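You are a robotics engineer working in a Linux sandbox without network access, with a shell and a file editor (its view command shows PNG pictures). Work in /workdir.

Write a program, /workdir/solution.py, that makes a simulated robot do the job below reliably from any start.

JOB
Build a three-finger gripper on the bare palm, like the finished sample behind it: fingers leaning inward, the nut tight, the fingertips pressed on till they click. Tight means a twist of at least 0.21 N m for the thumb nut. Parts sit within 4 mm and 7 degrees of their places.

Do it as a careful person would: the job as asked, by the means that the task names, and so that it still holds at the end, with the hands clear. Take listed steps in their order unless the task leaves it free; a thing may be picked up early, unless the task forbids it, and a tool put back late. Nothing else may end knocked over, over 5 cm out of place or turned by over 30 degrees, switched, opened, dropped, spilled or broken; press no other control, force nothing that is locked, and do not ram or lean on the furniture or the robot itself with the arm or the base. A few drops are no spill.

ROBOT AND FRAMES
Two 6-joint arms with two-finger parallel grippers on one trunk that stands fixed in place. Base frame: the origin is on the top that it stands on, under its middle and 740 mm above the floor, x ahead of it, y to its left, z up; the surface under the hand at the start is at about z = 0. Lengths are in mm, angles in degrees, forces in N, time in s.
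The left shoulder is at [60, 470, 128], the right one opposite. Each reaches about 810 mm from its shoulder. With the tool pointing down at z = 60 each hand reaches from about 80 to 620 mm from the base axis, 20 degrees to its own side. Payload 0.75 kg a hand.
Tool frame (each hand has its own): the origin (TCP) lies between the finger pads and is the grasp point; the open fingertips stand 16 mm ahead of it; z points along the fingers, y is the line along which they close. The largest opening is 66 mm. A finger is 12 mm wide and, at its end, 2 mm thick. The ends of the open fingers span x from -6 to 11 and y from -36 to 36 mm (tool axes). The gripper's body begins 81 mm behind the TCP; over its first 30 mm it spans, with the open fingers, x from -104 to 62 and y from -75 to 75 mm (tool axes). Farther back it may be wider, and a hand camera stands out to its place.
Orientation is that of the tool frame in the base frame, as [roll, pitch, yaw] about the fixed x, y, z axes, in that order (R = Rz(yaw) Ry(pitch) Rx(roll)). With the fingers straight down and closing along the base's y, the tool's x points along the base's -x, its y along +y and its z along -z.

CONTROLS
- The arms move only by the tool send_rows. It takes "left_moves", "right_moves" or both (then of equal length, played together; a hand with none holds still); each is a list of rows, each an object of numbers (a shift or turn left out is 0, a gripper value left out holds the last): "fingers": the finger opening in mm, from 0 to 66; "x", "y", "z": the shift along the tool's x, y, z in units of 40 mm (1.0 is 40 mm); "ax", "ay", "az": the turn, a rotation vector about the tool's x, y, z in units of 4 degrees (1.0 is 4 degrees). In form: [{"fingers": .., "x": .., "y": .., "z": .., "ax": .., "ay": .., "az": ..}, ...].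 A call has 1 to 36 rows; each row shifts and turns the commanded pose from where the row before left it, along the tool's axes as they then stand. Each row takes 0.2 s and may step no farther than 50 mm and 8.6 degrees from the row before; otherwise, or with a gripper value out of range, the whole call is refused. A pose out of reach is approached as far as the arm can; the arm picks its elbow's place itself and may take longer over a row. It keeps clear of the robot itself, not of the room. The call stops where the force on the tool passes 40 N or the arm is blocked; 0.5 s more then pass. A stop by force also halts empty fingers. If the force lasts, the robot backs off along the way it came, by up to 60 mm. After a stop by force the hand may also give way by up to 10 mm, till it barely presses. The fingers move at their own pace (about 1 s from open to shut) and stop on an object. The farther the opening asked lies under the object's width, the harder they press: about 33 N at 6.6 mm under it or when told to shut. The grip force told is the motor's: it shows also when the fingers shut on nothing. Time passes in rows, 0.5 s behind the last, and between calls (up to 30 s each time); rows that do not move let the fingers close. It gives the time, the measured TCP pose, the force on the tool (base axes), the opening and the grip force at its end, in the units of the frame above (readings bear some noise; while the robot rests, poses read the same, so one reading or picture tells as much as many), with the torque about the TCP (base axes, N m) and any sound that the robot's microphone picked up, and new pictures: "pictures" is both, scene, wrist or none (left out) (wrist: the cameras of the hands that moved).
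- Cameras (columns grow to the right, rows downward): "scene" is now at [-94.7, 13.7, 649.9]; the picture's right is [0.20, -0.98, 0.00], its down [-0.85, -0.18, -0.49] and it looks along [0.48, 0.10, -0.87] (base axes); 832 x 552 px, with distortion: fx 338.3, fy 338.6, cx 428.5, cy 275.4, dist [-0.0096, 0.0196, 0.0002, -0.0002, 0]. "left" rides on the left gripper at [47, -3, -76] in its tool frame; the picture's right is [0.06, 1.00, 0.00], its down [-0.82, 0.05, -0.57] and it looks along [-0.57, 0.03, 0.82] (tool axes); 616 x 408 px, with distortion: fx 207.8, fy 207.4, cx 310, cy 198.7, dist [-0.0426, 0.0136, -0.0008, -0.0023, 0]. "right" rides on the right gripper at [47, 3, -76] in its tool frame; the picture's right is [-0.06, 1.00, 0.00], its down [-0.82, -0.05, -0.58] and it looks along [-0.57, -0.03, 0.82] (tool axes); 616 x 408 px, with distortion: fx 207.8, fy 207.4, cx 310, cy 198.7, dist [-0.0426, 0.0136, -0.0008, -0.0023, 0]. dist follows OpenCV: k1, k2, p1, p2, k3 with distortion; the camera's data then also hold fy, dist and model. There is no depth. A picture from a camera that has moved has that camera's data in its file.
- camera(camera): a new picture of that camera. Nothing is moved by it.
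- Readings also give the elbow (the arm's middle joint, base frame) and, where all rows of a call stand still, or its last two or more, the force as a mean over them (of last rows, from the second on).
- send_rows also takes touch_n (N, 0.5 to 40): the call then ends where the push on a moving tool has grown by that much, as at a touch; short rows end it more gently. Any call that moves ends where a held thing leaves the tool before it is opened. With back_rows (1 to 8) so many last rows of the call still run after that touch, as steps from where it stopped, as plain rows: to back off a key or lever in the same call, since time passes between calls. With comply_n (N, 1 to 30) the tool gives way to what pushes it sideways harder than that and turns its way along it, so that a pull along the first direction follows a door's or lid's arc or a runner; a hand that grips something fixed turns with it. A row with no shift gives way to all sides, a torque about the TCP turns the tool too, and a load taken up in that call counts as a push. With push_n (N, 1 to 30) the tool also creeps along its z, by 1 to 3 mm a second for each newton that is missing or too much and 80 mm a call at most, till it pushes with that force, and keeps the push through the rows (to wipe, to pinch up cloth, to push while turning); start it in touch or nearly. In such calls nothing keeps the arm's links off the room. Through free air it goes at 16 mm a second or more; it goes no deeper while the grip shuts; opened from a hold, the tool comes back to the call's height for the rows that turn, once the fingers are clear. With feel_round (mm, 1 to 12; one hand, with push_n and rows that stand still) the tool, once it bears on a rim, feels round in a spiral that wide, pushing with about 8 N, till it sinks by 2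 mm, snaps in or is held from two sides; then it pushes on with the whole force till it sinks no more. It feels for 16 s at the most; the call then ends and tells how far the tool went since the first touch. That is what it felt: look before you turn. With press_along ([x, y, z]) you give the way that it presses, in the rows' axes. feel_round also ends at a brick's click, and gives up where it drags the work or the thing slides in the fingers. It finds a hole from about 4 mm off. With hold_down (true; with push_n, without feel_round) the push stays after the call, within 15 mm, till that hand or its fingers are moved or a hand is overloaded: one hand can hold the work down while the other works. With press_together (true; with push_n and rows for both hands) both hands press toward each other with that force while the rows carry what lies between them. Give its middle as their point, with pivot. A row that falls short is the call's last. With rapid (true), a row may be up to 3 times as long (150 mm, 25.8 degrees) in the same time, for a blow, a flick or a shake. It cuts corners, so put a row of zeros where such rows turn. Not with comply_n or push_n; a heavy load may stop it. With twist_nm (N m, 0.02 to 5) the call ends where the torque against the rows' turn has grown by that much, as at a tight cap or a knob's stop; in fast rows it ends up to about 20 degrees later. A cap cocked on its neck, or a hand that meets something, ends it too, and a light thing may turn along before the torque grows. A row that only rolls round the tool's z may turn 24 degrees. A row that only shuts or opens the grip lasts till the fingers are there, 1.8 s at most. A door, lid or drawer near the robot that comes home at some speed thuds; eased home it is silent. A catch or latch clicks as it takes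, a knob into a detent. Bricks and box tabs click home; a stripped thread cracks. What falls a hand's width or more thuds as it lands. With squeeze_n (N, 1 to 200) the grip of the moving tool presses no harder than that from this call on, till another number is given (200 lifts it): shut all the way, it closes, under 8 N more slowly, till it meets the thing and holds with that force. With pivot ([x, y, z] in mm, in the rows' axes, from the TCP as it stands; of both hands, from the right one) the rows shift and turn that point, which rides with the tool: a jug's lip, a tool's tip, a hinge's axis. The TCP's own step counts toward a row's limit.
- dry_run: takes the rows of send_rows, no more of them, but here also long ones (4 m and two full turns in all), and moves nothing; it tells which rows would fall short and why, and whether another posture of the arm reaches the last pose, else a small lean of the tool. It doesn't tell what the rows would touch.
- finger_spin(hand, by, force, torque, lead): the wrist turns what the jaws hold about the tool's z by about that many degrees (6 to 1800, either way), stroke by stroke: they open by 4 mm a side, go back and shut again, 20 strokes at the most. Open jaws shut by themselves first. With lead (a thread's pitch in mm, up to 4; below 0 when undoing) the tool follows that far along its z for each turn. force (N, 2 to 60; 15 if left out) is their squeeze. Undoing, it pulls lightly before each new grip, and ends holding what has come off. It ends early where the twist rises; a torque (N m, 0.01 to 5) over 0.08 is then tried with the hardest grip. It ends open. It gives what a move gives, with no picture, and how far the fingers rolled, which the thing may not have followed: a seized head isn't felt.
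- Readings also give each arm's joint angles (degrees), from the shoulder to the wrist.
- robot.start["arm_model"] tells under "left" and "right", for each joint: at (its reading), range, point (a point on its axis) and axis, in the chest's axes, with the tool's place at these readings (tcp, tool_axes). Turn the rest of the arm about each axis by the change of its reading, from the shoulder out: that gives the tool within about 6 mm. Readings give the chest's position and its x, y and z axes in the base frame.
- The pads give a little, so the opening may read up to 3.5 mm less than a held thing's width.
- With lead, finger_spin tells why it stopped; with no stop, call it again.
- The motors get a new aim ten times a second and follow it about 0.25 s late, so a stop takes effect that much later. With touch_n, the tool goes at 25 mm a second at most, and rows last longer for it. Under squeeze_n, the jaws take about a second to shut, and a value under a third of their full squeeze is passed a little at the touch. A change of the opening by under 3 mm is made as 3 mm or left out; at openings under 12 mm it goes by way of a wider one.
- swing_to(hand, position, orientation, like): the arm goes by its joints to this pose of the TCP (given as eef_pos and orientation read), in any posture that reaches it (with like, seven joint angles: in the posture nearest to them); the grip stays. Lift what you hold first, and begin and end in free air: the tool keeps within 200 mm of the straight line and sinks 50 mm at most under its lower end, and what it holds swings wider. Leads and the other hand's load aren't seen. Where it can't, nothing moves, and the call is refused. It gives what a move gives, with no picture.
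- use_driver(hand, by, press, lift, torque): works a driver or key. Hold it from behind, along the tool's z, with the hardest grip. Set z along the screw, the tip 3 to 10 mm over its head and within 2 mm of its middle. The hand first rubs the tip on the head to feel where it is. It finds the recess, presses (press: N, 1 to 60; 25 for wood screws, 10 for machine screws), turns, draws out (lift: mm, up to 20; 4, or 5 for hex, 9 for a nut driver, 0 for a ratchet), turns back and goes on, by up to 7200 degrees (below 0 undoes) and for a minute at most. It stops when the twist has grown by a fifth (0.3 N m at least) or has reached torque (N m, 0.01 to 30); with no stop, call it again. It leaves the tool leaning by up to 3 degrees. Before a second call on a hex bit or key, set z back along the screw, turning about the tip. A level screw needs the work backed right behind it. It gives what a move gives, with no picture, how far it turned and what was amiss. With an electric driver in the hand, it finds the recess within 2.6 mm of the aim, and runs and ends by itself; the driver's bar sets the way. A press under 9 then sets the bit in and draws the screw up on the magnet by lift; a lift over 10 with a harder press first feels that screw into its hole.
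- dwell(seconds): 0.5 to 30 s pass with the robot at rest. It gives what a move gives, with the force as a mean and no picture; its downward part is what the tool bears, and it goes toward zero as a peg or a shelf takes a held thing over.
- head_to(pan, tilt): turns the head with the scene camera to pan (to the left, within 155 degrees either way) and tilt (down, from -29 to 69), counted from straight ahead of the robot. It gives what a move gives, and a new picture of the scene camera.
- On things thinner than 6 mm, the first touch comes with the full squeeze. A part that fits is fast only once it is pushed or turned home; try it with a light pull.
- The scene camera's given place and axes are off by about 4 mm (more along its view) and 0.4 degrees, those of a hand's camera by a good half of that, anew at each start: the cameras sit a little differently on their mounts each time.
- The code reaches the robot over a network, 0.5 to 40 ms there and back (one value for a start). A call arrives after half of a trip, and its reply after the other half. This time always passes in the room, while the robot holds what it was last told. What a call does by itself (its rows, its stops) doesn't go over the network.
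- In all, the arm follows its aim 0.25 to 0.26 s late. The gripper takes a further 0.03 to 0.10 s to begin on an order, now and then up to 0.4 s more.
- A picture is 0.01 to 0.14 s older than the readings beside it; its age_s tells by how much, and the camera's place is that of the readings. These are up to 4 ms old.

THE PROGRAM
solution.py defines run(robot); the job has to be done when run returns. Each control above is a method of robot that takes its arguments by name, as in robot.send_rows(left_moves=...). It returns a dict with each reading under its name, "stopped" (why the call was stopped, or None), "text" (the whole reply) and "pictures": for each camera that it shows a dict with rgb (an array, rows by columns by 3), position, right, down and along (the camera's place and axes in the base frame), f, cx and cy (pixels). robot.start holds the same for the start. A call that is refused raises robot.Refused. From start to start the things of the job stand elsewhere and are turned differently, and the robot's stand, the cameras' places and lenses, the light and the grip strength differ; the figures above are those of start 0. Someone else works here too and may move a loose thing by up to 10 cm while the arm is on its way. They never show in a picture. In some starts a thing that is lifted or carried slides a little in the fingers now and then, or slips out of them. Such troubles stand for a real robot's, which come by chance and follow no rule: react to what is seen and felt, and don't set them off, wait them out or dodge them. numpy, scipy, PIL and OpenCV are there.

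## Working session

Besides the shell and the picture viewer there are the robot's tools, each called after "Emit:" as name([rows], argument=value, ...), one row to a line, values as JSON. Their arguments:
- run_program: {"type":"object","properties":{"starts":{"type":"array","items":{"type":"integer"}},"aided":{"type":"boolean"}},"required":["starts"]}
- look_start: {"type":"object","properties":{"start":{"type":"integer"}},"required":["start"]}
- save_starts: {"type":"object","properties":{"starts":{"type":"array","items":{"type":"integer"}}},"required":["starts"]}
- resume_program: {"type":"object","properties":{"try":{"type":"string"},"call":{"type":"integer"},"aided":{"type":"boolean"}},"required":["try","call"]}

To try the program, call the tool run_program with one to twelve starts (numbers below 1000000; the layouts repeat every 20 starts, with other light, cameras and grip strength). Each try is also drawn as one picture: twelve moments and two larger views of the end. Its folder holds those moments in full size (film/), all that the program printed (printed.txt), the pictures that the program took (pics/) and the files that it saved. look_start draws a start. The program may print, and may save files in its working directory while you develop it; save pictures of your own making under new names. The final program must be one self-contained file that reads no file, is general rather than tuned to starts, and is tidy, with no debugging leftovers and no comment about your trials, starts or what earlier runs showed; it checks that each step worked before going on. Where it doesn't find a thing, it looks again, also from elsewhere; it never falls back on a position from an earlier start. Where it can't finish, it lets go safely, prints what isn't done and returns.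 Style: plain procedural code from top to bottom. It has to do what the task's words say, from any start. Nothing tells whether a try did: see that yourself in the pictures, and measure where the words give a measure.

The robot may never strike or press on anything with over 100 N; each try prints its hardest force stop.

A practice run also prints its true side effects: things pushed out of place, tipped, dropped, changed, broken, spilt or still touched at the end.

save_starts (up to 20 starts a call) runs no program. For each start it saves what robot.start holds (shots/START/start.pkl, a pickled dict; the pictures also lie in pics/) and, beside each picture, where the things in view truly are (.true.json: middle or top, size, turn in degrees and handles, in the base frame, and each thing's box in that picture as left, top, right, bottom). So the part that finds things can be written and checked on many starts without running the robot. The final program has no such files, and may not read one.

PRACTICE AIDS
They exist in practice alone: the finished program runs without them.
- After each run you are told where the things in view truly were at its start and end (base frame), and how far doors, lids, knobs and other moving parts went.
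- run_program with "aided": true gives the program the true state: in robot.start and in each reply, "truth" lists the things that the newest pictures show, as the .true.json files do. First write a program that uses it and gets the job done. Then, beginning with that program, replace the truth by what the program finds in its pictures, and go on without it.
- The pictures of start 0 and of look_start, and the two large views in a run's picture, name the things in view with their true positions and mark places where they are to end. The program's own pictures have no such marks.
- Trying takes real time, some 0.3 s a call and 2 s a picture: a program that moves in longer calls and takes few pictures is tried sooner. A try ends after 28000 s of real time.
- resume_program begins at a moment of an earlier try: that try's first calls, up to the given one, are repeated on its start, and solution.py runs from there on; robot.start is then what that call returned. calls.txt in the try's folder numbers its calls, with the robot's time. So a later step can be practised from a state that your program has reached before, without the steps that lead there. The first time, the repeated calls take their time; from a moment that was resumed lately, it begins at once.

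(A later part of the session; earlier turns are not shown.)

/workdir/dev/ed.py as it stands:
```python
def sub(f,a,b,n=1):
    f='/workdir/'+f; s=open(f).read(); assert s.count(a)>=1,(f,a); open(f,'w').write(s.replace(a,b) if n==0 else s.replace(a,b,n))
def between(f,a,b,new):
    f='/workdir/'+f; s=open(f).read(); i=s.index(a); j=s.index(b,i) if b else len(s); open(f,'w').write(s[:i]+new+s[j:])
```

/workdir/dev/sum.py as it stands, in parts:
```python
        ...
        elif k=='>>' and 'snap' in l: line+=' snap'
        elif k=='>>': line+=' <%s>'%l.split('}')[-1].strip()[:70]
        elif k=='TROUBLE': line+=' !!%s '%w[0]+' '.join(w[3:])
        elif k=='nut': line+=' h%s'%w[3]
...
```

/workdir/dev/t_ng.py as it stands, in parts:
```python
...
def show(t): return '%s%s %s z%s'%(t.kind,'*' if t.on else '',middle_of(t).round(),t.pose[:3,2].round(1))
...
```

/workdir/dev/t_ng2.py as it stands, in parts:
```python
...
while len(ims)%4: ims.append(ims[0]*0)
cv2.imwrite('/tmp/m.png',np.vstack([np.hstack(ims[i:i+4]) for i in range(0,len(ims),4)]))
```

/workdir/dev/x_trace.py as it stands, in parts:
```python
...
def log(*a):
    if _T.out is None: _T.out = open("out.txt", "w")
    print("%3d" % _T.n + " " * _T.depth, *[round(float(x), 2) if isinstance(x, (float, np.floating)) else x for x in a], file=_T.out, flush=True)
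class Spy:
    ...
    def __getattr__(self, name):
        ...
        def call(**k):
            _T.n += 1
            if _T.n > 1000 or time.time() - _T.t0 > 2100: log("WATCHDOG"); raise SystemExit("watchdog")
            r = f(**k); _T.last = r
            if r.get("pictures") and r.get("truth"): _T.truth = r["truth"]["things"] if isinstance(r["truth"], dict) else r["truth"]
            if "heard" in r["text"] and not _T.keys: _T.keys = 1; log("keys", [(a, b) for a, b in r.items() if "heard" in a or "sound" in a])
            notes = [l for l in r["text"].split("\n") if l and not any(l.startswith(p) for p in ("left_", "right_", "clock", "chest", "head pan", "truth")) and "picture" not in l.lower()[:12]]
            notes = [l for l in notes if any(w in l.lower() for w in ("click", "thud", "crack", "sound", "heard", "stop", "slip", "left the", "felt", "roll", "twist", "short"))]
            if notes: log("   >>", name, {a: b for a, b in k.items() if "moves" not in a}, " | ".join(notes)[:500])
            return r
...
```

Emit:
run_program(starts=[121,124,127,128,130,131,132,133])

```text
start 121: the program ran to its end; ended at 525 s after 246 calls; force stops 9, the hardest at 56 N; side effects: none; picture: runs/022_start121/film.png
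truly, at the start (base frame, mm): gripper palm middle [241.0, -92.0, 48.0], turned 120.0 degrees; clamp plate middle [455.0, -58.0, 11.0], turned -71.0 degrees; knuckle middle [344.0, 163.0, 19.0], turned -106.0 degrees; gripper finger middle [334.0, -241.0, 55.0], turned -69.0 degrees; knuckle middle [433.0, 30.0, 19.0], turned 96.0 degrees; gripper finger middle [354.0, -293.0, 55.0], turned -69.0 degrees; knuckle middle [91.0, 102.0, 19.0], turned 15.0 degrees; gripper finger middle [373.0, -344.0, 55.0], turned -69.0 degrees; thumb nut middle [396.0, 144.0, 8.0], turned -7.0 degrees; rubber fingertip middle [176.0, -236.0, 14.0], turned -77.0 degrees; rubber fingertip middle [196.0, -346.0, 14.0], turned -103.0 degrees; rubber fingertip middle [133.0, -321.0, 14.0], turned -84.0 degrees; calculator middle [640.0, 440.0, 10.0], turned -91.0 degrees; finger holder middle [355.0, -296.0, 12.0], turned -69.0 degrees
truly, at the end (base frame, mm): gripper palm middle [241.0, -92.0, 48.0], turned 120.0 degrees; clamp plate middle [455.0, -58.0, 11.0], turned -71.0 degrees; knuckle middle [207.0, -111.0, 65.0], turned -150.0 degrees; gripper finger middle [334.0, -241.0, 55.0], turned -69.0 degrees; knuckle middle [470.0, 101.0, 12.0], turned -19.0 degrees; gripper finger middle [354.0, -293.0, 55.0], turned -69.0 degrees; knuckle middle [241.0, -51.0, 65.0], turned 90.0 degrees; gripper finger middle [373.0, -344.0, 55.0], turned -69.0 degrees; thumb nut middle [396.0, 144.0, 8.0], turned -7.0 degrees; rubber fingertip middle [176.0, -236.0, 14.0], turned -77.0 degrees; rubber fingertip middle [196.0, -346.0, 14.0], turned -103.0 degrees; rubber fingertip middle [133.0, -321.0, 14.0], turned -84.0 degrees; finger holder middle [355.0, -296.0, 12.0], turned -69.0 degrees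; safety goggles middle [640.0, -640.0, 37.0], turned -77.0 degrees; calculator middle [640.0, 440.0, 10.0], turned -91.0 degrees
Trouble: test drop of the knuckle
Trouble: the knuckle had to be pushed clear
Trouble: the knuckle had to be pushed clear
Trouble: the knuckle had to be pushed clear
Trouble: the left arm stopped in row 3 (left hand): the force on the tool passed its limit at 40 N (the readings are from after the stop); the commanded pose is now the measured one
Trouble: the left arm stopped in row 3 (left hand): the force on the tool passed its limit at 52 N (the readings are from after the stop); the commanded pose is now the measured one
Trouble: the left arm stopped in row 2 (left hand): the force on the tool passed its limit at 52 N (the readings are from after the stop); the commanded pose is now the measured one
Trouble: the left arm stopped in row 2 (left hand): the force on the tool passed its limit at 49 N (the readings are from after the stop); the commanded pose is now the measured one
Trouble: the left arm stopped in row 2 (left hand): the force on the tool passed its limit at 44 N (the readings are from after the stop); the commanded pose is now the measured one
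Trouble: the left arm stopped in row 4 (left hand): the force on the tool passed its limit at 40 N (the readings are from after the stop); the commanded pose is now the measured one
Trouble: the left arm stopped in row 4 (left hand): the force on the tool passed its limit at 41 N (the readings are from after the stop); the commanded pose is now the measured one
Trouble: the left arm stopped in row 2 (left hand): the force on the tool passed its limit at 56 N (the readings are from after the stop); the commanded pose is now the measured one
Trouble: the left arm stopped in row 2 (left hand): the force on the tool passed its limit at 43 N (the readings are from after the stop); the commanded pose is now the measured one
Not done: knuckle (2 of 3 done), plate (0 of 1 done), nut (0 of 1 done), finger (0 of 3 done), tip (0 of 3 done)

start 124: the program ran to its end; ended at 1292 s after 852 calls; force stops 0; side effects: grip finger is still touched; picture: runs/022_start124/film.png
truly, at the start (base frame, mm): gripper palm middle [162.0, -58.0, 48.0], turned -171.0 degrees; clamp plate middle [387.0, -45.0, 11.0], turned 26.0 degrees; knuckle middle [298.0, -136.0, 19.0], turned -172.0 degrees; gripper finger middle [363.0, -229.0, 55.0], turned -112.0 degrees; knuckle middle [118.0, 220.0, 19.0], turned 83.0 degrees; gripper finger middle [342.0, -280.0, 55.0], turned -112.0 degrees; knuckle middle [357.0, 229.0, 19.0], turned -2.0 degrees; gripper finger middle [321.0, -331.0, 55.0], turned -112.0 degrees; thumb nut middle [264.0, 116.0, 8.0], turned -85.0 degrees; rubber fingertip middle [32.0, -103.0, 14.0], turned -10.0 degrees; rubber fingertip middle [100.0, -181.0, 14.0], turned -1.0 degrees; rubber fingertip middle [90.0, -241.0, 14.0], turned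 -127.0 degrees; finger holder middle [341.0, -283.0, 12.0], turned -112.0 degrees
truly, at the end (base frame, mm): gripper palm middle [162.0, -58.0, 48.0], turned -172.0 degrees; clamp plate middle [162.0, -58.0, 69.0], turned 53.0 degrees; knuckle middle [168.0, -98.0, 65.0], turned -82.0 degrees; gripper finger middle [298.0, -467.0, 263.0], turned 0.0 degrees; knuckle middle [125.0, -43.0, 65.0], turned 158.0 degrees; gripper finger middle [240.0, 100.0, 9.0], turned 135.0 degrees; knuckle middle [200.0, -28.0, 73.0], turned 38.0 degrees; gripper finger middle [321.0, -331.0, 55.0], turned -112.0 degrees; thumb nut middle [162.0, -58.0, 95.0], turned -105.0 degrees; rubber fingertip middle [32.0, -103.0, 14.0], turned -10.0 degrees; rubber fingertip middle [100.0, -181.0, 14.0], turned 0.0 degrees; rubber fingertip middle [90.0, -241.0, 14.0], turned -127.0 degrees; finger holder middle [340.0, -284.0, 12.0], turned -112.0 degrees; safety goggles middle [540.0, -590.0, 37.0], turned -77.0 degrees; calculator middle [540.0, 490.0, 10.0], turned -91.0 degrees
Trouble: test drop of the knuckle
Trouble: test drop of the finger
Trouble: the finger does not sit in its seat
Trouble: the finger had to be pushed clear
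Trouble: the finger had to be pushed clear
Trouble: the finger had to be pushed clear
Trouble: the finger had to be pushed clear
Trouble: the finger had to be pushed clear
Trouble: the finger is not where it was seen
Trouble: the finger had to be pushed clear
Trouble: the finger does not go in
Trouble: the finger does not go in
Trouble: there is no place for the finger
Trouble: there is no place for the finger
Trouble: there is no place for the finger
Trouble: there is no place for the finger
Not done: finger (0 of 3 done), tip (0 of 3 done)

start 127: the program ran to its end; ended at 1207 s after 788 calls; force stops 0; side effects: none; picture: runs/022_start127/film.png
truly, at the start (base frame, mm): gripper palm middle [159.0, 70.0, 48.0], turned -92.0 degrees; clamp plate middle [258.0, -69.0, 11.0], turned 177.0 degrees; knuckle middle [155.0, 206.0, 19.0], turned -42.0 degrees; gripper finger middle [280.0, -178.0, 55.0], turned -73.0 degrees; knuckle middle [86.0, -64.0, 19.0], turned -140.0 degrees; gripper finger middle [296.0, -231.0, 55.0], turned -73.0 degrees; knuckle middle [20.0, 108.0, 19.0], turned -56.0 degrees; gripper finger middle [312.0, -283.0, 55.0], turned -73.0 degrees; thumb nut middle [311.0, 275.0, 8.0], turned -27.0 degrees; rubber fingertip middle [96.0, -172.0, 14.0], turned -90.0 degrees; rubber fingertip middle [194.0, -201.0, 14.0], turned 102.0 degrees; rubber fingertip middle [175.0, -284.0, 14.0], turned -106.0 degrees; finger holder middle [297.0, -234.0, 12.0], turned -73.0 degrees; safety goggles middle [490.0, -540.0, 37.0], turned -77.0 degrees
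truly, at the end (base frame, mm): gripper palm middle [159.0, 70.0, 48.0], turned -92.0 degrees; clamp plate middle [159.0, 70.0, 69.0], turned 167.0 degrees; knuckle middle [137.0, 36.0, 65.0], turned -122.0 degrees; gripper finger middle [135.0, 32.0, 115.0], turned -122.0 degrees; knuckle middle [140.0, 106.0, 65.0], turned 118.0 degrees; gripper finger middle [204.0, 68.0, 115.0], turned -2.0 degrees; knuckle middle [199.0, 68.0, 65.0], turned -2.0 degrees; gripper finger middle [137.0, 110.0, 115.0], turned 119.0 degrees; thumb nut middle [159.0, 70.0, 95.0], turned -60.0 degrees; rubber fingertip middle [141.0, 102.0, 168.0], turned 174.0 degrees; rubber fingertip middle [196.0, 68.0, 168.0], turned 56.0 degrees; rubber fingertip middle [139.0, 39.0, 168.0], turned -48.0 degrees; safety goggles middle [490.0, -540.0, 37.0], turned -77.0 degrees; calculator middle [490.0, 540.0, 10.0], turned -91.0 degrees; finger holder middle [297.0, -234.0, 12.0], turned -73.0 degrees
Trouble: the left arm has no clear way
Trouble: the left arm has no clear way
Trouble: test drop of the knuckle
Trouble: test drop of the finger
Trouble: the finger does not go in
Trouble: the finger does not go in
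Trouble: the finger does not sit in its seat
Trouble: test drop of the tip
The gripper is built.

start 128: the program ran to its end; ended at 949 s after 479 calls; force stops 0; side effects: none; picture: runs/022_start128/film.png
truly, at the start (base frame, mm): gripper palm middle [260.0, 52.0, 48.0], turned 80.0 degrees; clamp plate middle [298.0, 186.0, 11.0], turned -4.0 degrees; knuckle middle [193.0, 181.0, 19.0], turned 75.0 degrees; gripper finger middle [422.0, -73.0, 55.0], turned -87.0 degrees; knuckle middle [237.0, -83.0, 19.0], turned -100.0 degrees; gripper finger middle [424.0, -127.0, 55.0], turned -87.0 degrees; knuckle middle [215.0, 330.0, 19.0], turned -88.0 degrees; gripper finger middle [427.0, -182.0, 55.0], turned -87.0 degrees; thumb nut middle [281.0, 322.0, 8.0], turned -98.0 degrees; rubber fingertip middle [269.0, -161.0, 14.0], turned -110.0 degrees; rubber fingertip middle [323.0, -198.0, 14.0], turned -56.0 degrees; rubber fingertip middle [112.0, -166.0, 14.0], turned -81.0 degrees; finger holder middle [424.0, -131.0, 12.0], turned -87.0 degrees
truly, at the end (base frame, mm): gripper palm middle [260.0, 53.0, 48.0], turned 80.0 degrees; clamp plate middle [260.0, 52.0, 69.0], turned 1.0 degrees; knuckle middle [221.0, 59.0, 65.0], turned 170.0 degrees; gripper finger middle [216.0, 60.0, 115.0], turned 170.0 degrees; knuckle middle [286.0, 82.0, 65.0], turned 50.0 degrees; gripper finger middle [275.0, 10.0, 115.0], turned -70.0 degrees; knuckle middle [273.0, 14.0, 65.0], turned -70.0 degrees; gripper finger middle [289.0, 86.0, 115.0], turned 49.0 degrees; thumb nut middle [260.0, 53.0, 95.0], turned -138.0 degrees; rubber fingertip middle [224.0, 58.0, 168.0], turned -134.0 degrees; rubber fingertip middle [272.0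, 18.0, 168.0], turned -67.0 degrees; rubber fingertip middle [118.0, -209.0, 14.0], turned 105.0 degrees; safety goggles middle [590.0, -540.0, 37.0], turned -77.0 degrees; calculator middle [590.0, 540.0, 10.0], turned -91.0 degrees
Trouble: test drop of the knuckle
Trouble: test drop of the finger
Trouble: the finger had to be pushed clear
Trouble: the tip is not where it was seen
Trouble: the tip is not where it was seen
Trouble: the tip is not where it was seen
Trouble: the tip is not where it was seen
Trouble: the tip is not where it was seen
Trouble: the tip is not where it was seen
Trouble: the tip is not where it was seen
Trouble: the tip is not where it was seen
Trouble: the tip is not where it was seen
Trouble: the tip is not where it was seen
Not done: tip (2 of 3 done)

start 130: the program ran to its end; ended at 990 s after 556 calls; force stops 0; side effects: none; picture: runs/022_start130/film.png
truly, at the start (base frame, mm): gripper palm middle [279.0, -46.0, 48.0], turned -45.0 degrees; clamp plate middle [229.0, 285.0, 11.0], turned 29.0 degrees; knuckle middle [404.0, -186.0, 19.0], turned 82.0 degrees; gripper finger middle [347.0, -291.0, 55.0], turned -89.0 degrees; knuckle middle [445.0, 59.0, 19.0], turned -100.0 degrees; gripper finger middle [348.0, -346.0, 55.0], turned -89.0 degrees; knuckle middle [283.0, 124.0, 19.0], turned 26.0 degrees; gripper finger middle [348.0, -401.0, 55.0], turned -89.0 degrees; thumb nut middle [452.0, 240.0, 8.0], turned 39.0 degrees; rubber fingertip middle [206.0, -264.0, 14.0], turned 174.0 degrees; rubber fingertip middle [147.0, -322.0, 14.0], turned -43.0 degrees; rubber fingertip middle [269.0, -314.0, 14.0], turned -151.0 degrees; finger holder middle [348.0, -350.0, 12.0], turned -89.0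 degrees; calculator middle [640.0, 440.0, 10.0], turned -91.0 degrees
truly, at the end (base frame, mm): gripper palm middle [279.0, -46.0, 48.0], turned -44.0 degrees; clamp plate middle [279.0, -46.0, 70.0], turned -30.0 degrees; knuckle middle [241.0, -35.0, 65.0], turned 165.0 degrees; gripper finger middle [236.0, -34.0, 115.0], turned 164.0 degrees; knuckle middle [290.0, -85.0, 65.0], turned -74.0 degrees; gripper finger middle [291.0, -89.0, 115.0], turned -75.0 degrees; knuckle middle [306.0, -19.0, 69.0], turned 46.0 degrees; gripper finger middle [301.0, -23.0, 118.0], turned 46.0 degrees; thumb nut middle [279.0, -46.0, 95.0], turned 15.0 degrees; rubber fingertip middle [333.0, -10.0, 11.0], turned 14.0 degrees; rubber fingertip middle [289.0, -81.0, 168.0], turned -71.0 degrees; rubber fingertip middle [244.0, -37.0, 168.0], turned -121.0 degrees; finger holder middle [347.0, -350.0, 12.0], turned -89.0 degrees; safety goggles middle [640.0, -640.0, 37.0], turned -77.0 degrees; calculator middle [640.0, 440.0, 10.0], turned -91.0 degrees
Trouble: test drop of the knuckle
Trouble: the left arm stopped in row 11 (left hand): the held thing left the tool; the commanded pose is now the measured one
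Trouble: test drop of the nut
Trouble: test drop of the finger
Trouble: test drop of the tip
Trouble: the tip does not sit in its seat
Trouble: the tip is not where it was seen
Trouble: the tip is not where it was seen
Trouble: no grasp brings the tip to its place
Trouble: the tip is not where it was seen
Trouble: the tip is not where it was seen
Trouble: the tip is not where it was seen
Trouble: no grasp brings the tip to its place
Not done: tip (2 of 3 done)

start 131: the program ran to its end; ended at 750 s after 453 calls; force stops 0; side effects: none; picture: runs/022_start131/film.png
truly, at the start (base frame, mm): gripper palm middle [342.0, -79.0, 48.0], turned -110.0 degrees; clamp plate middle [190.0, -24.0, 11.0], turned 31.0 degrees; knuckle middle [465.0, 77.0, 19.0], turned 17.0 degrees; gripper finger middle [365.0, -244.0, 55.0], turned -101.0 degrees; knuckle middle [187.0, 133.0, 19.0], turned 57.0 degrees; gripper finger middle [354.0, -298.0, 55.0], turned -101.0 degrees; knuckle middle [372.0, 176.0, 19.0], turned 145.0 degrees; gripper finger middle [343.0, -352.0, 55.0], turned -101.0 degrees; thumb nut middle [248.0, 94.0, 8.0], turned 92.0 degrees; rubber fingertip middle [192.0, -237.0, 14.0], turned -66.0 degrees; rubber fingertip middle [144.0, -217.0, 14.0], turned -58.0 degrees; rubber fingertip middle [231.0, -357.0, 14.0], turned -79.0 degrees; finger holder middle [353.0, -302.0, 12.0], turned -101.0 degrees
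truly, at the end (base frame, mm): gripper palm middle [342.0, -79.0, 48.0], turned -110.0 degrees; clamp plate middle [342.0, -80.0, 69.0], turned 26.0 degrees; knuckle middle [380.0, -92.0, 65.0], turned -20.0 degrees; gripper finger middle [308.0, -108.0, 115.0], turned -140.0 degrees; knuckle middle [311.0, -105.0, 65.0], turned -140.0 degrees; gripper finger middle [385.0, -94.0, 115.0], turned -20.0 degrees; knuckle middle [335.0, -40.0, 65.0], turned 100.0 degrees; gripper finger middle [334.0, -36.0, 115.0], turned 100.0 degrees; thumb nut middle [342.0, -79.0, 95.0], turned 70.0 degrees; rubber fingertip middle [335.0, -44.0, 168.0], turned -28.0 degrees; rubber fingertip middle [377.0, -91.0, 167.0], turned -74.0 degrees; rubber fingertip middle [314.0, -103.0, 168.0], turned -69.0 degrees; finger holder middle [352.0, -302.0, 12.0], turned -102.0 degrees; safety goggles middle [640.0, -590.0, 37.0], turned -77.0 degrees; calculator middle [640.0, 490.0, 10.0], turned -91.0 degrees
Trouble: test drop of the knuckle
Trouble: test drop of the finger
Trouble: test drop of the tip
The gripper is built.

start 132: the program ran to its end; ended at 950 s after 533 calls; force stops 0; side effects: none; picture: runs/022_start132/film.png
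truly, at the start (base frame, mm): gripper palm middle [275.0, -131.0, 48.0], turned -61.0 degrees; clamp plate middle [143.0, 47.0, 11.0], turned 1.0 degrees; knuckle middle [82.0, 150.0, 19.0], turned -108.0 degrees; gripper finger middle [398.0, -298.0, 55.0], turned -112.0 degrees; knuckle middle [398.0, 172.0, 19.0], turned 24.0 degrees; gripper finger middle [377.0, -349.0, 55.0], turned -112.0 degrees; knuckle middle [333.0, -3.0, 19.0], turned 171.0 degrees; gripper finger middle [357.0, -400.0, 55.0], turned -112.0 degrees; thumb nut middle [304.0, 261.0, 8.0], turned 90.0 degrees; rubber fingertip middle [261.0, -277.0, 14.0], turned -64.0 degrees; rubber fingertip middle [140.0, -272.0, 14.0], turned -116.0 degrees; rubber fingertip middle [180.0, -335.0, 14.0], turned -78.0 degrees; calculator middle [590.0, 440.0, 10.0], turned -91.0 degrees; finger holder middle [376.0, -353.0, 12.0], turned -112.0 degrees
truly, at the end (base frame, mm): gripper palm middle [275.0, -131.0, 48.0], turned -62.0 degrees; clamp plate middle [275.0, -132.0, 69.0], turned -4.0 degrees; knuckle middle [274.0, -172.0, 65.0], turned -92.0 degrees; gripper finger middle [273.0, -177.0, 115.0], turned -91.0 degrees; knuckle middle [311.0, -112.0, 65.0], turned 28.0 degrees; gripper finger middle [314.0, -110.0, 115.0], turned 28.0 degrees; knuckle middle [242.0, -111.0, 65.0], turned 148.0 degrees; gripper finger middle [238.0, -108.0, 115.0], turned 148.0 degrees; thumb nut middle [275.0, -131.0, 95.0], turned -47.0 degrees; rubber fingertip middle [273.0, -167.0, 168.0], turned -20.0 degrees; rubber fingertip middle [245.0, -113.0, 168.0], turned -132.0 degrees; rubber fingertip middle [306.0, -114.0, 168.0], turned -94.0 degrees; finger holder middle [374.0, -354.0, 12.0], turned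 -112.0 degrees; safety goggles middle [590.0, -640.0, 37.0], turned -77.0 degrees; calculator middle [590.0, 440.0, 10.0], turned -91.0 degrees
Trouble: test drop of the knuckle
Trouble: the knuckle had to be pushed clear
Trouble: the right arm stopped in row 13 (right hand): the held thing left the tool; the commanded pose is now the measured one
Trouble: test drop of the plate
Trouble: test drop of the finger
Trouble: test drop of the tip
Trouble: the tip had to be pushed clear
Trouble: the tip had to be pushed clear
The gripper is built.

start 133: the program ran to its end; ended at 708 s after 392 calls; force stops 3, the hardest at 60 N; side effects: none; picture: runs/022_start133/film.png
truly, at the start (base frame, mm): gripper palm middle [362.0, -106.0, 48.0], turned 160.0 degrees; clamp plate middle [49.0, 162.0, 11.0], turned 72.0 degrees; knuckle middle [184.0, -120.0, 19.0], turned -140.0 degrees; gripper finger middle [315.0, -247.0, 55.0], turned -73.0 degrees; knuckle middle [295.0, 117.0, 19.0], turned 112.0 degrees; gripper finger middle [331.0, -300.0, 55.0], turned -73.0 degrees; knuckle middle [170.0, 188.0, 19.0], turned 14.0 degrees; gripper finger middle [348.0, -352.0, 55.0], turned -73.0 degrees; thumb nut middle [371.0, 186.0, 8.0], turned -89.0 degrees; rubber fingertip middle [233.0, -227.0, 14.0], turned -77.0 degrees; rubber fingertip middle [127.0, -293.0, 14.0], turned -89.0 degrees; rubber fingertip middle [232.0, -290.0, 14.0], turned 0.0 degrees; finger holder middle [332.0, -303.0, 12.0], turned -73.0 degrees; safety goggles middle [590.0, -640.0, 37.0], turned -77.0 degrees
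truly, at the end (base frame, mm): gripper palm middle [362.0, -106.0, 48.0], turned 160.0 degrees; clamp plate middle [362.0, -105.0, 69.0], turned 40.0 degrees; knuckle middle [348.0, -144.0, 65.0], turned -110.0 degrees; gripper finger middle [347.0, -148.0, 115.0], turned -110.0 degrees; knuckle middle [336.0, -74.0, 65.0], turned 130.0 degrees; gripper finger middle [351.0, -229.0, 9.0], turned 14.0 degrees; knuckle middle [401.0, -99.0, 65.0], turned 10.0 degrees; gripper finger middle [405.0, -98.0, 115.0], turned 11.0 degrees; thumb nut middle [361.0, -105.0, 88.0], turned 39.0 degrees; rubber fingertip middle [233.0, -227.0, 14.0], turned -77.0 degrees; rubber fingertip middle [127.0, -293.0, 14.0], turned -89.0 degrees; rubber fingertip middle [232.0, -290.0, 14.0], turned 0.0 degrees; finger holder middle [331.0, -303.0, 12.0], turned -73.0 degrees; safety goggles middle [590.0, -640.0, 37.0], turned -77.0 degrees; calculator middle [590.0, 440.0, 10.0], turned -91.0 degrees
Trouble: test drop of the knuckle
Trouble: the nut is not where it was seen
Trouble: test drop of the nut
Trouble: the nut had to be pushed clear
Trouble: the nut had to be pushed clear
Trouble: the nut had to be pushed clear
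Trouble: the nut is not where it was seen
Trouble: test drop of the finger
Trouble: the holder is not where it was seen
Trouble: the holder is not where it was seen
Trouble: the right arm stopped in row 2 (right hand): the force on the tool passed its limit at 60 N (the readings are from after the stop); the commanded pose is now the measured one
Trouble: the right arm stopped in row 2 (right hand): the force on the tool passed its limit at 53 N (the readings are from after the stop); the commanded pose is now the measured one
Trouble: the right arm stopped in row 2 (right hand): the force on the tool passed its limit at 60 N (the readings are from after the stop); the commanded pose is now the measured one
Not done: finger (2 of 3 done), tip (0 of 3 done)
```

```bash
cd /workdir; python3 dev/sum.py runs/022_* | sed -E 's/ snap//g; s/<heard: thud>//g; s/ -?[0-9]+(\/[0-9.]+)?\([0-9]+N\)//g; s/; [0-9]+ [a-z]+ [lr] p-?[0-9]+  \| OK//g' | grep -v '^$' | cut -c1-400
```

```text
== runs/022_start121
; 30 knuckle l p15  !!43 TEST : drop knuckle [418. 43. 107.] !!107 plan : nothing [107 examine] !!110 plan : nothing [110 shove] !!116 shove : the knuckle had to be pushed clear !!121 plan : nothing [121 examine] !!124 plan : nothing [124 shove] !!131 shove : the knuckle had to be pushed clear !!136 plan : nothing [136 examine] !!139 plan : nothing [139 shove] !!144 shove : the knuckle had to be p
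; 149 knuckle l p-60 RELAY  <stops so far: 1, the hardest at 40 N | stopped in row 3 (left hand): t> !!156 send : the left arm stopped in row 3 (left hand): the force on the tool passed its limit at 40 N (the readings are from after the stop); the commanded pose is now the measured one <stops so far: 1, the hardest at 40 N> <stops so far: 1, the hardest at 40 N> <stops so far: 1, the hardest at 40
; 161 knuckle l p-45 RELAY  <stops so far: 1, the hardest at 40 N> <stops so far: 1, the hardest at 40 N> <stops so far: 1, the hardest at 40 N> <stops so far: 1, the hardest at 40 N> <stops so far: 1, the hardest at 40 N> <stops so far: 2, the hardest at 52 N | stopped in row 3 (left hand): t> !!167 send : the left arm stopped in row 3 (left hand): the force on the tool passed its limit at 52 N (
; 172 knuckle l p-45 RELAY  <stops so far: 2, the hardest at 52 N> <stops so far: 2, the hardest at 52 N> <stops so far: 2, the hardest at 52 N> <stops so far: 2, the hardest at 52 N> <stops so far: 2, the hardest at 52 N> <stops so far: 3, the hardest at 52 N | stopped in row 2 (left hand): t> !!178 send : the left arm stopped in row 2 (left hand): the force on the tool passed its limit at 52 N (
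; 183 knuckle l p-45 RELAY  <stops so far: 3, the hardest at 52 N> <stops so far: 3, the hardest at 52 N> <stops so far: 3, the hardest at 52 N> <stops so far: 3, the hardest at 52 N> <stops so far: 3, the hardest at 52 N> <stops so far: 4, the hardest at 52 N | stopped in row 2 (left hand): t> !!189 send : the left arm stopped in row 2 (left hand): the force on the tool passed its limit at 49 N (
; 194 knuckle l p-45 RELAY  <stops so far: 4, the hardest at 52 N> <stops so far: 4, the hardest at 52 N> <stops so far: 4, the hardest at 52 N> <stops so far: 5, the hardest at 52 N | stopped in row 2 (left hand): t> !!198 send : the left arm stopped in row 2 (left hand): the force on the tool passed its limit at 44 N (the readings are from after the stop); the commanded pose is now the measured 
; 203 knuckle l p-45 RELAY  <stops so far: 5, the hardest at 52 N> <stops so far: 5, the hardest at 52 N> <stops so far: 5, the hardest at 52 N> <stops so far: 5, the hardest at 52 N> <stops so far: 5, the hardest at 52 N> <stops so far: 6, the hardest at 52 N | stopped in row 4 (left hand): t> !!209 send : the left arm stopped in row 4 (left hand): the force on the tool passed its limit at 40 N (
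; 214 knuckle l p-45 RELAY  <stops so far: 6, the hardest at 52 N> <stops so far: 6, the hardest at 52 N> <stops so far: 6, the hardest at 52 N> <stops so far: 6, the hardest at 52 N> <stops so far: 6, the hardest at 52 N> <stops so far: 7, the hardest at 52 N | stopped in row 4 (left hand): t> !!220 send : the left arm stopped in row 4 (left hand): the force on the tool passed its limit at 41 N (
; 225 knuckle l p-45 RELAY  <stops so far: 7, the hardest at 52 N> <stops so far: 7, the hardest at 52 N> <stops so far: 7, the hardest at 52 N> <stops so far: 7, the hardest at 52 N> <stops so far: 7, the hardest at 52 N> <stops so far: 8, the hardest at 56 N | stopped in row 2 (left hand): t> !!231 send : the left arm stopped in row 2 (left hand): the force on the tool passed its limit at 56 N (
; 236 knuckle l p-45 RELAY  <stops so far: 8, the hardest at 56 N> <stops so far: 8, the hardest at 56 N> <stops so far: 8, the hardest at 56 N> <stops so far: 8, the hardest at 56 N> <stops so far: 8, the hardest at 56 N> <stops so far: 9, the hardest at 56 N | stopped in row 2 (left hand): t> !!242 send : the left arm stopped in row 2 (left hand): the force on the tool passed its limit at 43 N (
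246 END real 462s clock 525.5
== runs/022_start124
; 29 knuckle r p0  !!43 TEST : drop knuckle [192. -61. 304.] ; 49 knuckle l p0  !!52 approach : replan
; 218 finger r p0  !!230 TEST : drop finger [ 347. -274. 198.]  !!237 plan : nothing [237 examine]
; 240 finger r p0  | | OK; 279 finger r p60  | !!309 check_seated : the finger does not sit in its seat !!315 plan : nothing [315 examine] !!318 plan : nothing [318 shove] !!323 shove : the finger had to be pushed clear !!328 plan : nothing [328 examine] !!331 plan : nothing [331 shove] !!336 shove : the finger had to be pushed clear !!341 plan : nothing [341 examine] !!344 plan : nothing [344 sho
; 388 finger r p135 RELAY  !!393 pick : the finger is not where it was seen !!398 plan : nothing [398 examine] !!401 plan : nothing [401 shove] !!406 shove : the finger had to be pushed clear
; 411 finger l p-105 RELAY ; 457 finger l p-105 RELAY 
; 560 finger r p0  | | | | | | | | | !!707 mount : the finger does not go in; 713 finger r p0  | | | | | | | | | !!841 mount : the finger does not go in
852 END real 1240s clock 1292.3
== runs/022_start127
; 56 knuckle l p0  !!57 travel : the left arm has no clear way; 62 knuckle l p0  !!73 travel : the left arm has no clear way
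; 93 knuckle r p15  !!109 TEST : drop knuckle [ 71. -170. 238.] ; 116 knuckle r p-90 RELAY 
; 247 finger r p-15  !!259 TEST : drop finger [206. 47. 183.]; 266 finger r p-60  !!269 approach : replan; 269 finger r p-90 RELAY 
; 287 finger l p-45  | | | | | | | | | !!416 mount : the finger does not go in; 422 finger l p-45  | | | | | | | | | !!532 mount : the finger does not go in
; 547 finger l p-45  | !!578 check_seated : the finger does not sit in its seat; 584 finger l p90 RELAY 
; 694 tip r p15  !!706 TEST : drop tip [ 94. -156. 98.] [775 inspect]
788 END real 1183s clock 1206.7
== runs/022_start128
; 55 knuckle l p0  !!58 approach : replan; 83 knuckle l p-15  !!95 TEST : drop knuckle [201. -6. 268.] <heard: thud, thud>
; 101 knuckle r p45 RELAY ; 199 finger r p15  !!212 TEST : drop finger [352. -22. 161.]  !!219 plan : nothing [219 examine] !!222 plan : nothing [222 shove] !!229 shove : the finger had to be pushed clear
; 234 finger l p90 RELAY 
; 395 tip r p30  !!400 pick : the tip is not where it was seen; 406 tip r p30  !!411 pick : the tip is not where it was seen; 416 tip l p90 RELAY  !!419 approach : the tip is not where it was seen
; 424 tip l p45  !!427 approach : the tip is not where it was seen; 432 tip l p45  !!435 approach : the tip is not where it was seen; 440 tip l p45  !!443 approach : the tip is not where it was seen
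; 448 tip l p45  !!451 approach : the tip is not where it was seen; 456 tip l p45  !!459 approach : the tip is not where it was seen; 464 tip l p45  !!467 approach : the tip is not where it was seen
; 472 tip l p60  !!475 approach : the tip is not where it was seen
479 END real 991s clock 949.0
== runs/022_start130
; 29 knuckle r p0  !!41 TEST : drop knuckle [ 353. -152. 280.] ; 74 knuckle l p15  <heard: thud | stopped in row 11 (left hand): the held thing left the t> !!89 send : the left arm stopped in row 11 (left hand): the held thing left the tool; the commanded pose is now the measured one
; 122 knuckle l p60  | | | OK; 205 nut l p15  !!218 TEST : drop nut [303. -29. 171.] !!225 plan : nothing [225 examine]
; 252 finger r p0  !!264 TEST : drop finger [298. -83. 198.]
; 352 tip r p0  !!366 TEST : drop tip [249. -39. 221.] ; 427 tip r p90 RELAY 
; 445 tip l p45  |  !!485 check_seated : the tip does not sit in its seat !!493 plan : nothing [493 examine] !!496 examine : the tip is not where it was seen
; 500 tip r p15  !!503 approach : the tip is not where it was seen !!509 plan : nothing [509 examine] !!512 plan : nothing [512 shove] !!512 shove : no grasp brings the tip to its place
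; 517 tip r p90 RELAY  !!521 approach : the tip is not where it was seen; 528 tip r p45  !!532 approach : the tip is not where it was seen; 539 tip r p45  !!543 approach : the tip is not where it was seen !!550 plan : nothing [550 examine] !!553 plan : nothing [553 shove] !!553 shove : no grasp brings the tip to its place
556 END real 1003s clock 990.2
== runs/022_start131
; 29 knuckle l p15  !!32 approach : replan; 32 knuckle l p15  !!45 TEST : drop knuckle [362. 90. 180.] 
; 108 knuckle l p-15 RELAY ; 209 finger r p0  !!221 TEST : drop finger [ 315. -104. 196.] !!228 plan : nothing [228 examine]
; 311 tip r p0  !!323 TEST : drop tip [ 243. -172. 177.] 
; 388 tip r p120 RELAY  <right hand out of reach, approached as far as the arm can: row 1 (row > [439 inspect]
453 END real 795s clock 749.6
== runs/022_start132
; 30 knuckle r p0  !!43 TEST : drop knuckle [ 220. -121. 179.]; 50 knuckle r p0  !!53 approach : replan; 79 knuckle l p15  !!83 approach : replan
 !!114 plan : nothing [114 shove] !!122 shove : the knuckle had to be pushed clear
; 155 plate r p0  <stopped in row 13 (right hand): the held thing left the tool; the comm> !!167 send : the right arm stopped in row 13 (right hand): the held thing left the tool; the commanded pose is now the measured one
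; 172 plate r p0  !!185 TEST : drop plate [ 273. -129. 171.]; 274 finger r p0  !!287 TEST : drop finger [ 371. -300. 245.] 
; 293 finger r p90 RELAY ; 367 tip r p0  !!379 TEST : drop tip [ 259. -159. 259.] 
 !!441 plan : nothing [441 examine] !!444 plan : nothing [444 shove] !!449 shove : the tip had to be pushed clear !!454 plan : nothing [454 examine] !!457 plan : nothing [457 shove] !!462 shove : the tip had to be pushed clear
; 467 tip r p0  !!470 approach : replan; 470 tip l p135 RELAY  [521 inspect]
533 END real 926s clock 949.8
== runs/022_start133
; 57 knuckle l p15  !!71 TEST : drop knuckle [300. 92. 116.] 
; 161 nut l p30  !!167 pick : the nut is not where it was seen; 173 nut l p30  !!185 TEST : drop nut [363. -88. 163.] !!192 plan : nothing [192 examine] !!195 plan : nothing [195 shove] !!203 shove : the nut had to be pushed clear !!208 plan : nothing [208 examine] !!211 plan : nothing [211 shove] !!216 shove : the nut had to be pushed clear
; 221 nut r p0  !!224 approach : replan !!224 plan : nothing [224 shove] !!231 shove : the nut had to be pushed clear; 236 nut r p0  !!241 pick : the nut is not where it was seen
; 322 finger r p0  !!334 TEST : drop finger [ 327. -264. 197.] ; 341 finger r p0  !!344 approach : the holder is not where it was seen
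; 349 finger r p0  !!352 approach : the holder is not where it was seen; 357 finger r p-90 RELAY  <stops so far: 1, the hardest at 60 N | stopped in row 2 (right hand): > !!364 send : the right arm stopped in row 2 (right hand): the force on the tool passed its limit at 60 N (the readings are from after the stop); the commanded pose is now the measured one <stops so far: 1, the hardest at 60 N> <s
; 369 finger r p-90 RELAY  <stops so far: 1, the hardest at 60 N> <stops so far: 1, the hardest at 60 N> <stops so far: 1, the hardest at 60 N> <stops so far: 1, the hardest at 60 N> <stops so far: 1, the hardest at 60 N> <stops so far: 1, the hardest at 60 N> <stops so far: 2, the hardest at 60 N | stopped in row 2 (right hand): > !!376 send : the right arm stopped in row 2 (right hand): the forc
; 381 finger r p-90 RELAY  <stops so far: 2, the hardest at 60 N> <stops so far: 2, the hardest at 60 N> <stops so far: 2, the hardest at 60 N> <stops so far: 2, the hardest at 60 N> <stops so far: 2, the hardest at 60 N> <stops so far: 2, the hardest at 60 N> <stops so far: 3, the hardest at 60 N | stopped in row 2 (right hand): > !!388 send : the right arm stopped in row 2 (right hand): the forc
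392 END real 642s clock 708.5
```

```bash
cd /workdir && PYTHONPATH=dev python3 - <<'EOF'
from ed import *
sub('dev/x_trace.py','            if notes: log(','            notes = [l for l in notes if "stops so far" not in l]\n            if notes: log(')
sub('dev/sum.py',"line+=' !!%s '%w[0]+' '.join(w[3:])","line+=' !!%s '%w[0]+' '.join(w[3:])[:60]")
sub('dev/sum.py',"    elif k=='>>': line+=","    elif k=='>>' and 'stopped' not in l and 'stops so far' not in l: line+=")
EOF
cat > dev/show.sh <<'EOF'
#!/bin/bash
# show.sh run from to
awk -v a=$2 -v b=$3 '$1>=a && $1<=b' /workdir/runs/$1/out.txt | grep -v "stops so far.*N$" | grep -Ev "${4:-nudge|track palm}" | sed -E 's/survey stand[^;]*; sample[^;]*;/survey/; s/ +/ /g; s/\[ /[/g' | cut -c1-${5:-200}
EOF
chmod +x dev/show.sh; dev/show.sh 022_start121 107 167 "XX"; echo; dev/show.sh 022_start128 395 430 "XX" 330
```

```text
107 track palm share 0.75 amt 170 cover 0.75 [-0.26 0.14 0.11 0.02 0.26 -0.09]
107 seatfit knuckle share 0.85 cover 0.78 [-0.26 -0.46 0.13 -0.27 -0.36 -0.89] True
107 SEATED knuckle None
107 TROUBLE in plan : nothing
107 examine
110 track knuckle share 0.90 amt 105 cover 0.88 [-2.87 -2.88 -0.14 0.56 -0.82 0.52]
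110 track knuckle share 0.89 amt 104 cover 0.88 [0.01 -0.01 0. 0.09 -0.12 0.08]
110 TROUBLE in plan : nothing
110 shove
114 nudge [-1.33 -1.44 -5.18] -> [-1.53 0.54 -0.51 0.23 -0.04 -0.28] F [-5.1 5.8 0.2]
116 TROUBLE in shove : the knuckle had to be pushed clear
116 back_off
121 survey palm 237 -90 90/0; plate 453 -57 0/0; knuckle* 237 -42 90/0; knuckle* 195 -114 -151/0; nut 395 148 -0/0; holder 350 -296 110/0; finger* 368 -348 -70/0; finger* 349 -296 -70/0; finger* 330 -
121 TROUBLE in plan : nothing
121 examine
124 track knuckle share 0.86 amt 101 cover 0.86 [-4.07 -3.48 0.12 -0.29 -0.59 -0.77]
124 track knuckle share 0.86 amt 101 cover 0.86 [0.01 -0.01 0.03 -0.04 -0.09 0.02]
124 TROUBLE in plan : nothing
124 shove
128 nudge [2.7 2.12 -9.43] -> [3.12 5.2 -5.42 0.26 0.32 0.36] F [-22.7 11.8 12.2]
129 nudge [3.12 5.2 -5.42] -> [3.25 5.63 -4.91 0.35 0.27 0.46] F [-30.2 12.9 17. ]
131 TROUBLE in shove : the knuckle had to be pushed clear
131 back_off
136 survey palm 237 -90 90/0; plate 453 -57 0/0; knuckle* 237 -42 90/0; knuckle* 195 -114 -151/0; nut 395 148 -0/0; holder 350 -296 110/0; finger* 368 -348 -70/0; finger* 349 -296 -70/0; finger* 330 -
136 TROUBLE in plan : nothing
136 examine
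139 track knuckle share 0.95 amt 99 cover 0.89 [-3.55 -3.12 0.19 -0.25 -0.48 -0.66]
139 track knuckle share 0.95 amt 98 cover 0.89 [-0.02 0. 0.07 -0.03 -0.07 0.02]
139 TROUBLE in plan : nothing
139 shove
144 TROUBLE in shove : the knuckle had to be pushed clear
144 back_off
149 survey palm 237 -90 90/0; plate 453 -57 0/0; knuckle* 237 -42 90/0; knuckle* 195 -114 -151/0; nut 395 148 -0/0; holder 350 -296 110/0; finger* 368 -348 -70/0; finger* 349 -296 -70/0; finger* 330 -
149 plan knuckle left pitch -60 w 24.2 cost 18.7 from [471.03 83.49 11.8 ] to [134.33 45.67 -0.2 ] RELAY 2.3s real 263s
152 track knuckle share 0.91 amt 94 cover 0.84 [-5.3 -4. -0.01 0.05 -0.18 -0.17]
152 track knuckle share 0.91 amt 94 cover 0.84 [0.01 0. 0. 0. -0.03 -0. ]
152 pick
154 track knuckle share 0.75 amt 76 cover 0.87 [-0.1 0.19 -0.09 0.11 -0.17 -0.22]
156 >> send_rows {} stops so far: 1, the hardest at 40 N | stopped in row 3 (left hand): the force on the tool passed its limit at 40 N (the readings are from after the stop); the commanded pose is no
156 TROUBLE in send : the left arm stopped in row 3 (left hand): the force on the tool passed its limit at 40 N (the readings are from after the stop); the commanded pose is now the measured one
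156 back_off
161 survey palm 237 -90 90/0; plate 453 -57 0/0; knuckle* 237 -42 90/0; knuckle* 195 -114 -151/0; nut 395 148 -0/0; holder 350 -296 110/0; finger* 368 -348 -70/0; finger* 349 -296 -70/0; finger* 330 -
161 plan knuckle left pitch -45 w 24.2 cost 15.11 from [465.62 79.68 11.7 ] to [134.33 45.67 -0.2 ] RELAY 3.5s real 282s
164 track knuckle share 0.85 amt 95 cover 0.61 [-0.38 -1.46 0.24 -0.61 0.37 -0.23]
164 track knuckle share 0.85 amt 95 cover 0.61 [-0. 0.01 0.04 -0.07 0.04 -0.01]
164 pick
166 track knuckle share 0.79 amt 87 cover 0.62 [-0.03 -0.01 0.14 -0.2 0.18 0.27]
167 >> send_rows {} stops so far: 2, the hardest at 52 N | stopped in row 3 (left hand): the force on the tool passed its limit at 52 N (the readings are from after the stop); the commanded pose is no
167 TROUBLE in send : the left arm stopped in row 3 (left hand): the force on the tool passed its limit at 52 N (the readings are from after the stop); the commanded pose is now the measured one
167 back_off

395 track palm share 0.72 amt 448 cover 0.56 [0.23 0.48 0.53 0.08 -0.08 -0.22]
395 seatfit tip share 0.81 cover 0.79 [0.36 0.17 -0.96 0.07 0.33 -0.01] True
395 SEATED tip None
395 plan tip right pitch 30 w 22.0 cost 5.46 from [114.07 -209.66 -0. ] to [282.12 81.25 156.2 ] seat 1.5s real 706s
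398 track tip share 0.55 amt 29 cover 0.63 [5.41 -0.98 0.05 -0.09 -0.05 -0.03]
398 track tip share 0.63 amt 33 cover 0.61 [-0.05 0.03 0.06 -0. 0.01 0. ]
398 pick
400 track tip share 0.32 amt 19 cover 0.57 [-0.13 -0.44 0.1 -0.05 -0.05 0. ]
400 TROUBLE in pick : the tip is not where it was seen
400 back_off
406 survey palm 258 54 49/0; plate* 258 53 49/0; knuckle* 211 63 169/0; knuckle* 274 8 -71/0; nut* 258 54 49/0; holder 421 -140 94/1; finger* 290 90 49/0; finger* 274 8 -70/0; tip* 222 60 170/0; tip* 270 19 -70/0; knuckle* 290 91 49/0; finger* 211 63 170/0; tip 114 -210 0/0
406 plan tip right pitch 30 w 22.0 cost 5.46 from [114.09 -209.64 -0. ] to [282.12 81.25 156.2 ] seat 1.5s real 724s
409 track tip share 0.65 amt 32 cover 0.57 [5.58 -0.97 0.04 -0.07 -0.08 -0.01]
409 track tip share 0.66 amt 33 cover 0.57 [0.01 -0. 0.05 -0. 0. -0. ]
409 pick
411 track tip share 0.34 amt 21 cover 0.63 [-0.94 0.27 0.07 -0.13 -0.05 -0. ]
411 TROUBLE in pick : the tip is not where it was seen
411 back_off
416 survey palm 258 54 49/0; plate* 258 53 49/0; knuckle* 211 63 169/0; knuckle* 274 8 -71/0; nut* 258 54 49/0; holder 421 -140 94/1; finger* 290 90 49/0; finger* 274 8 -70/0; tip* 222 60 170/0; tip* 270 19 -70/0; knuckle* 290 91 49/0; finger* 211 63 170/0; tip 534 589 -173/90
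416 plan tip left pitch 90 w 22.0 cost 18.41 from [534.21 588.59 11.01] to [130.45 -30.45 11. ] RELAY 7.3s real 749s
419 track tip share 0.09 amt 6 cover 0.00 [1.18 5.44 0.03 0.01 0.12 -24.15]
419 track tip share 0.08 amt 5 cover 0.00 [0.4 1.72 0. -0. -0. 0.25]
419 TROUBLE in approach : the tip is not where it was seen
419 back_off
424 survey palm 258 54 49/0; plate* 258 53 49/0; knuckle* 211 63 169/0; knuckle* 274 8 -71/0; nut* 258 54 49/0; holder 421 -140 94/1; finger* 290 90 49/0; finger* 274 8 -70/0; tip* 222 60 170/0; tip* 270 19 -70/0; knuckle* 290 91 49/0; finger* 211 63 170/0; tip 542 506 71/90
424 plan tip left pitch 45 w 22.0 cost 12.62 from [541.57 506.3 11.03] to [282.12 81.25 156.2 ] seat 12.4s real 779s
427 track tip share 0.29 amt 22 cover 0.65 [11.03 50.83 -0.09 0.12 -0.05 -18.06]
427 track tip share 0.29 amt 22 cover 0.66 [0.7 0.18 -0.04 0.06 -0.04 1.5 ]
427 TROUBLE in approach : the tip is not where it was seen
427 back_off
```

```bash
cd /workdir && cat > dev/pic.py <<'EOF'
#!/usr/bin/env python3
"""pic.py run:call[:cam] ... -> /tmp/m.png  (nearest picture at or before a call; or run:fNNN for overlays)"""
import sys,glob,json,cv2,numpy as np,re
ims=[]
for a in sys.argv[1:]:
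    p=a.split(':'); d='/workdir/runs/'+p[0]
    if p[1][0]=='f':
        for f in sorted(glob.glob(d+'/'+p[1]+'*'+(p[2] if len(p)>2 else '')+'*.jpg')): ims.append(cv2.imread(f))
        continue
    calls=[l for l in open(d+'/calls.txt')]
    n=int(p[1]); cnt=sum(1 for l in calls[:n] if 'pictures' in l or 'head_to' in l or 'camera' in l)
    fs=sorted(glob.glob(d+'/pics/*.png'),key=lambda f:int(f.split('/')[-1].split('_')[0])); fs=[f for f in fs if not f.split('/')[-1].startswith('000')]
    im=cv2.imread(fs[cnt-1]); print(a,fs[cnt-1].split('/')[-1])
    if 'scene' in fs[cnt-1]: im=im[40:400,170:700]
    im=(255*(im/255.)**0.7).astype(np.uint8); cv2.putText(im,a[-12:],(4,16),0,0.5,(255,255,255),1); ims.append(im)
H=300; ims=[cv2.resize(i,(int(i.shape[1]*H/i.shape[0]),H),interpolation=cv2.INTER_AREA) for i in ims]
rows=[[]]
for i in ims:
    if sum(j.shape[1] for j in rows[-1])+i.shape[1]>1400: rows.append([])
    rows[-1].append(i)
cv2.imwrite('/tmp/m.png',np.vstack([np.pad(np.hstack(r),((0,0),(0,1400-sum(j.shape[1] for j in r)),(0,0))) for r in rows]))
EOF
head -5 runs/022_start121/calls.txt | cut -c1-200; python3 dev/pic.py 022_start121:110 022_start121:121 022_start121:149 022_start121:152 022_start128:398 022_start128:400 022_start128:406 022_start128:419 022_start128:f398 022_start128:f400 022_start128:f419
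```

```text
1 0.8 s send_rows
2 2.5 s send_rows
3 3.2 s send_rows
4 4.6 s send_rows
5 6.0 s send_rows
022_start121:110 012_left.png
022_start121:121 015_left.png
022_start121:149 020_left.png
022_start121:152 020_left.png
022_start128:398 017_left.png
022_start128:400 017_left.png
022_start128:406 019_left.png
022_start128:419 023_left.png
```

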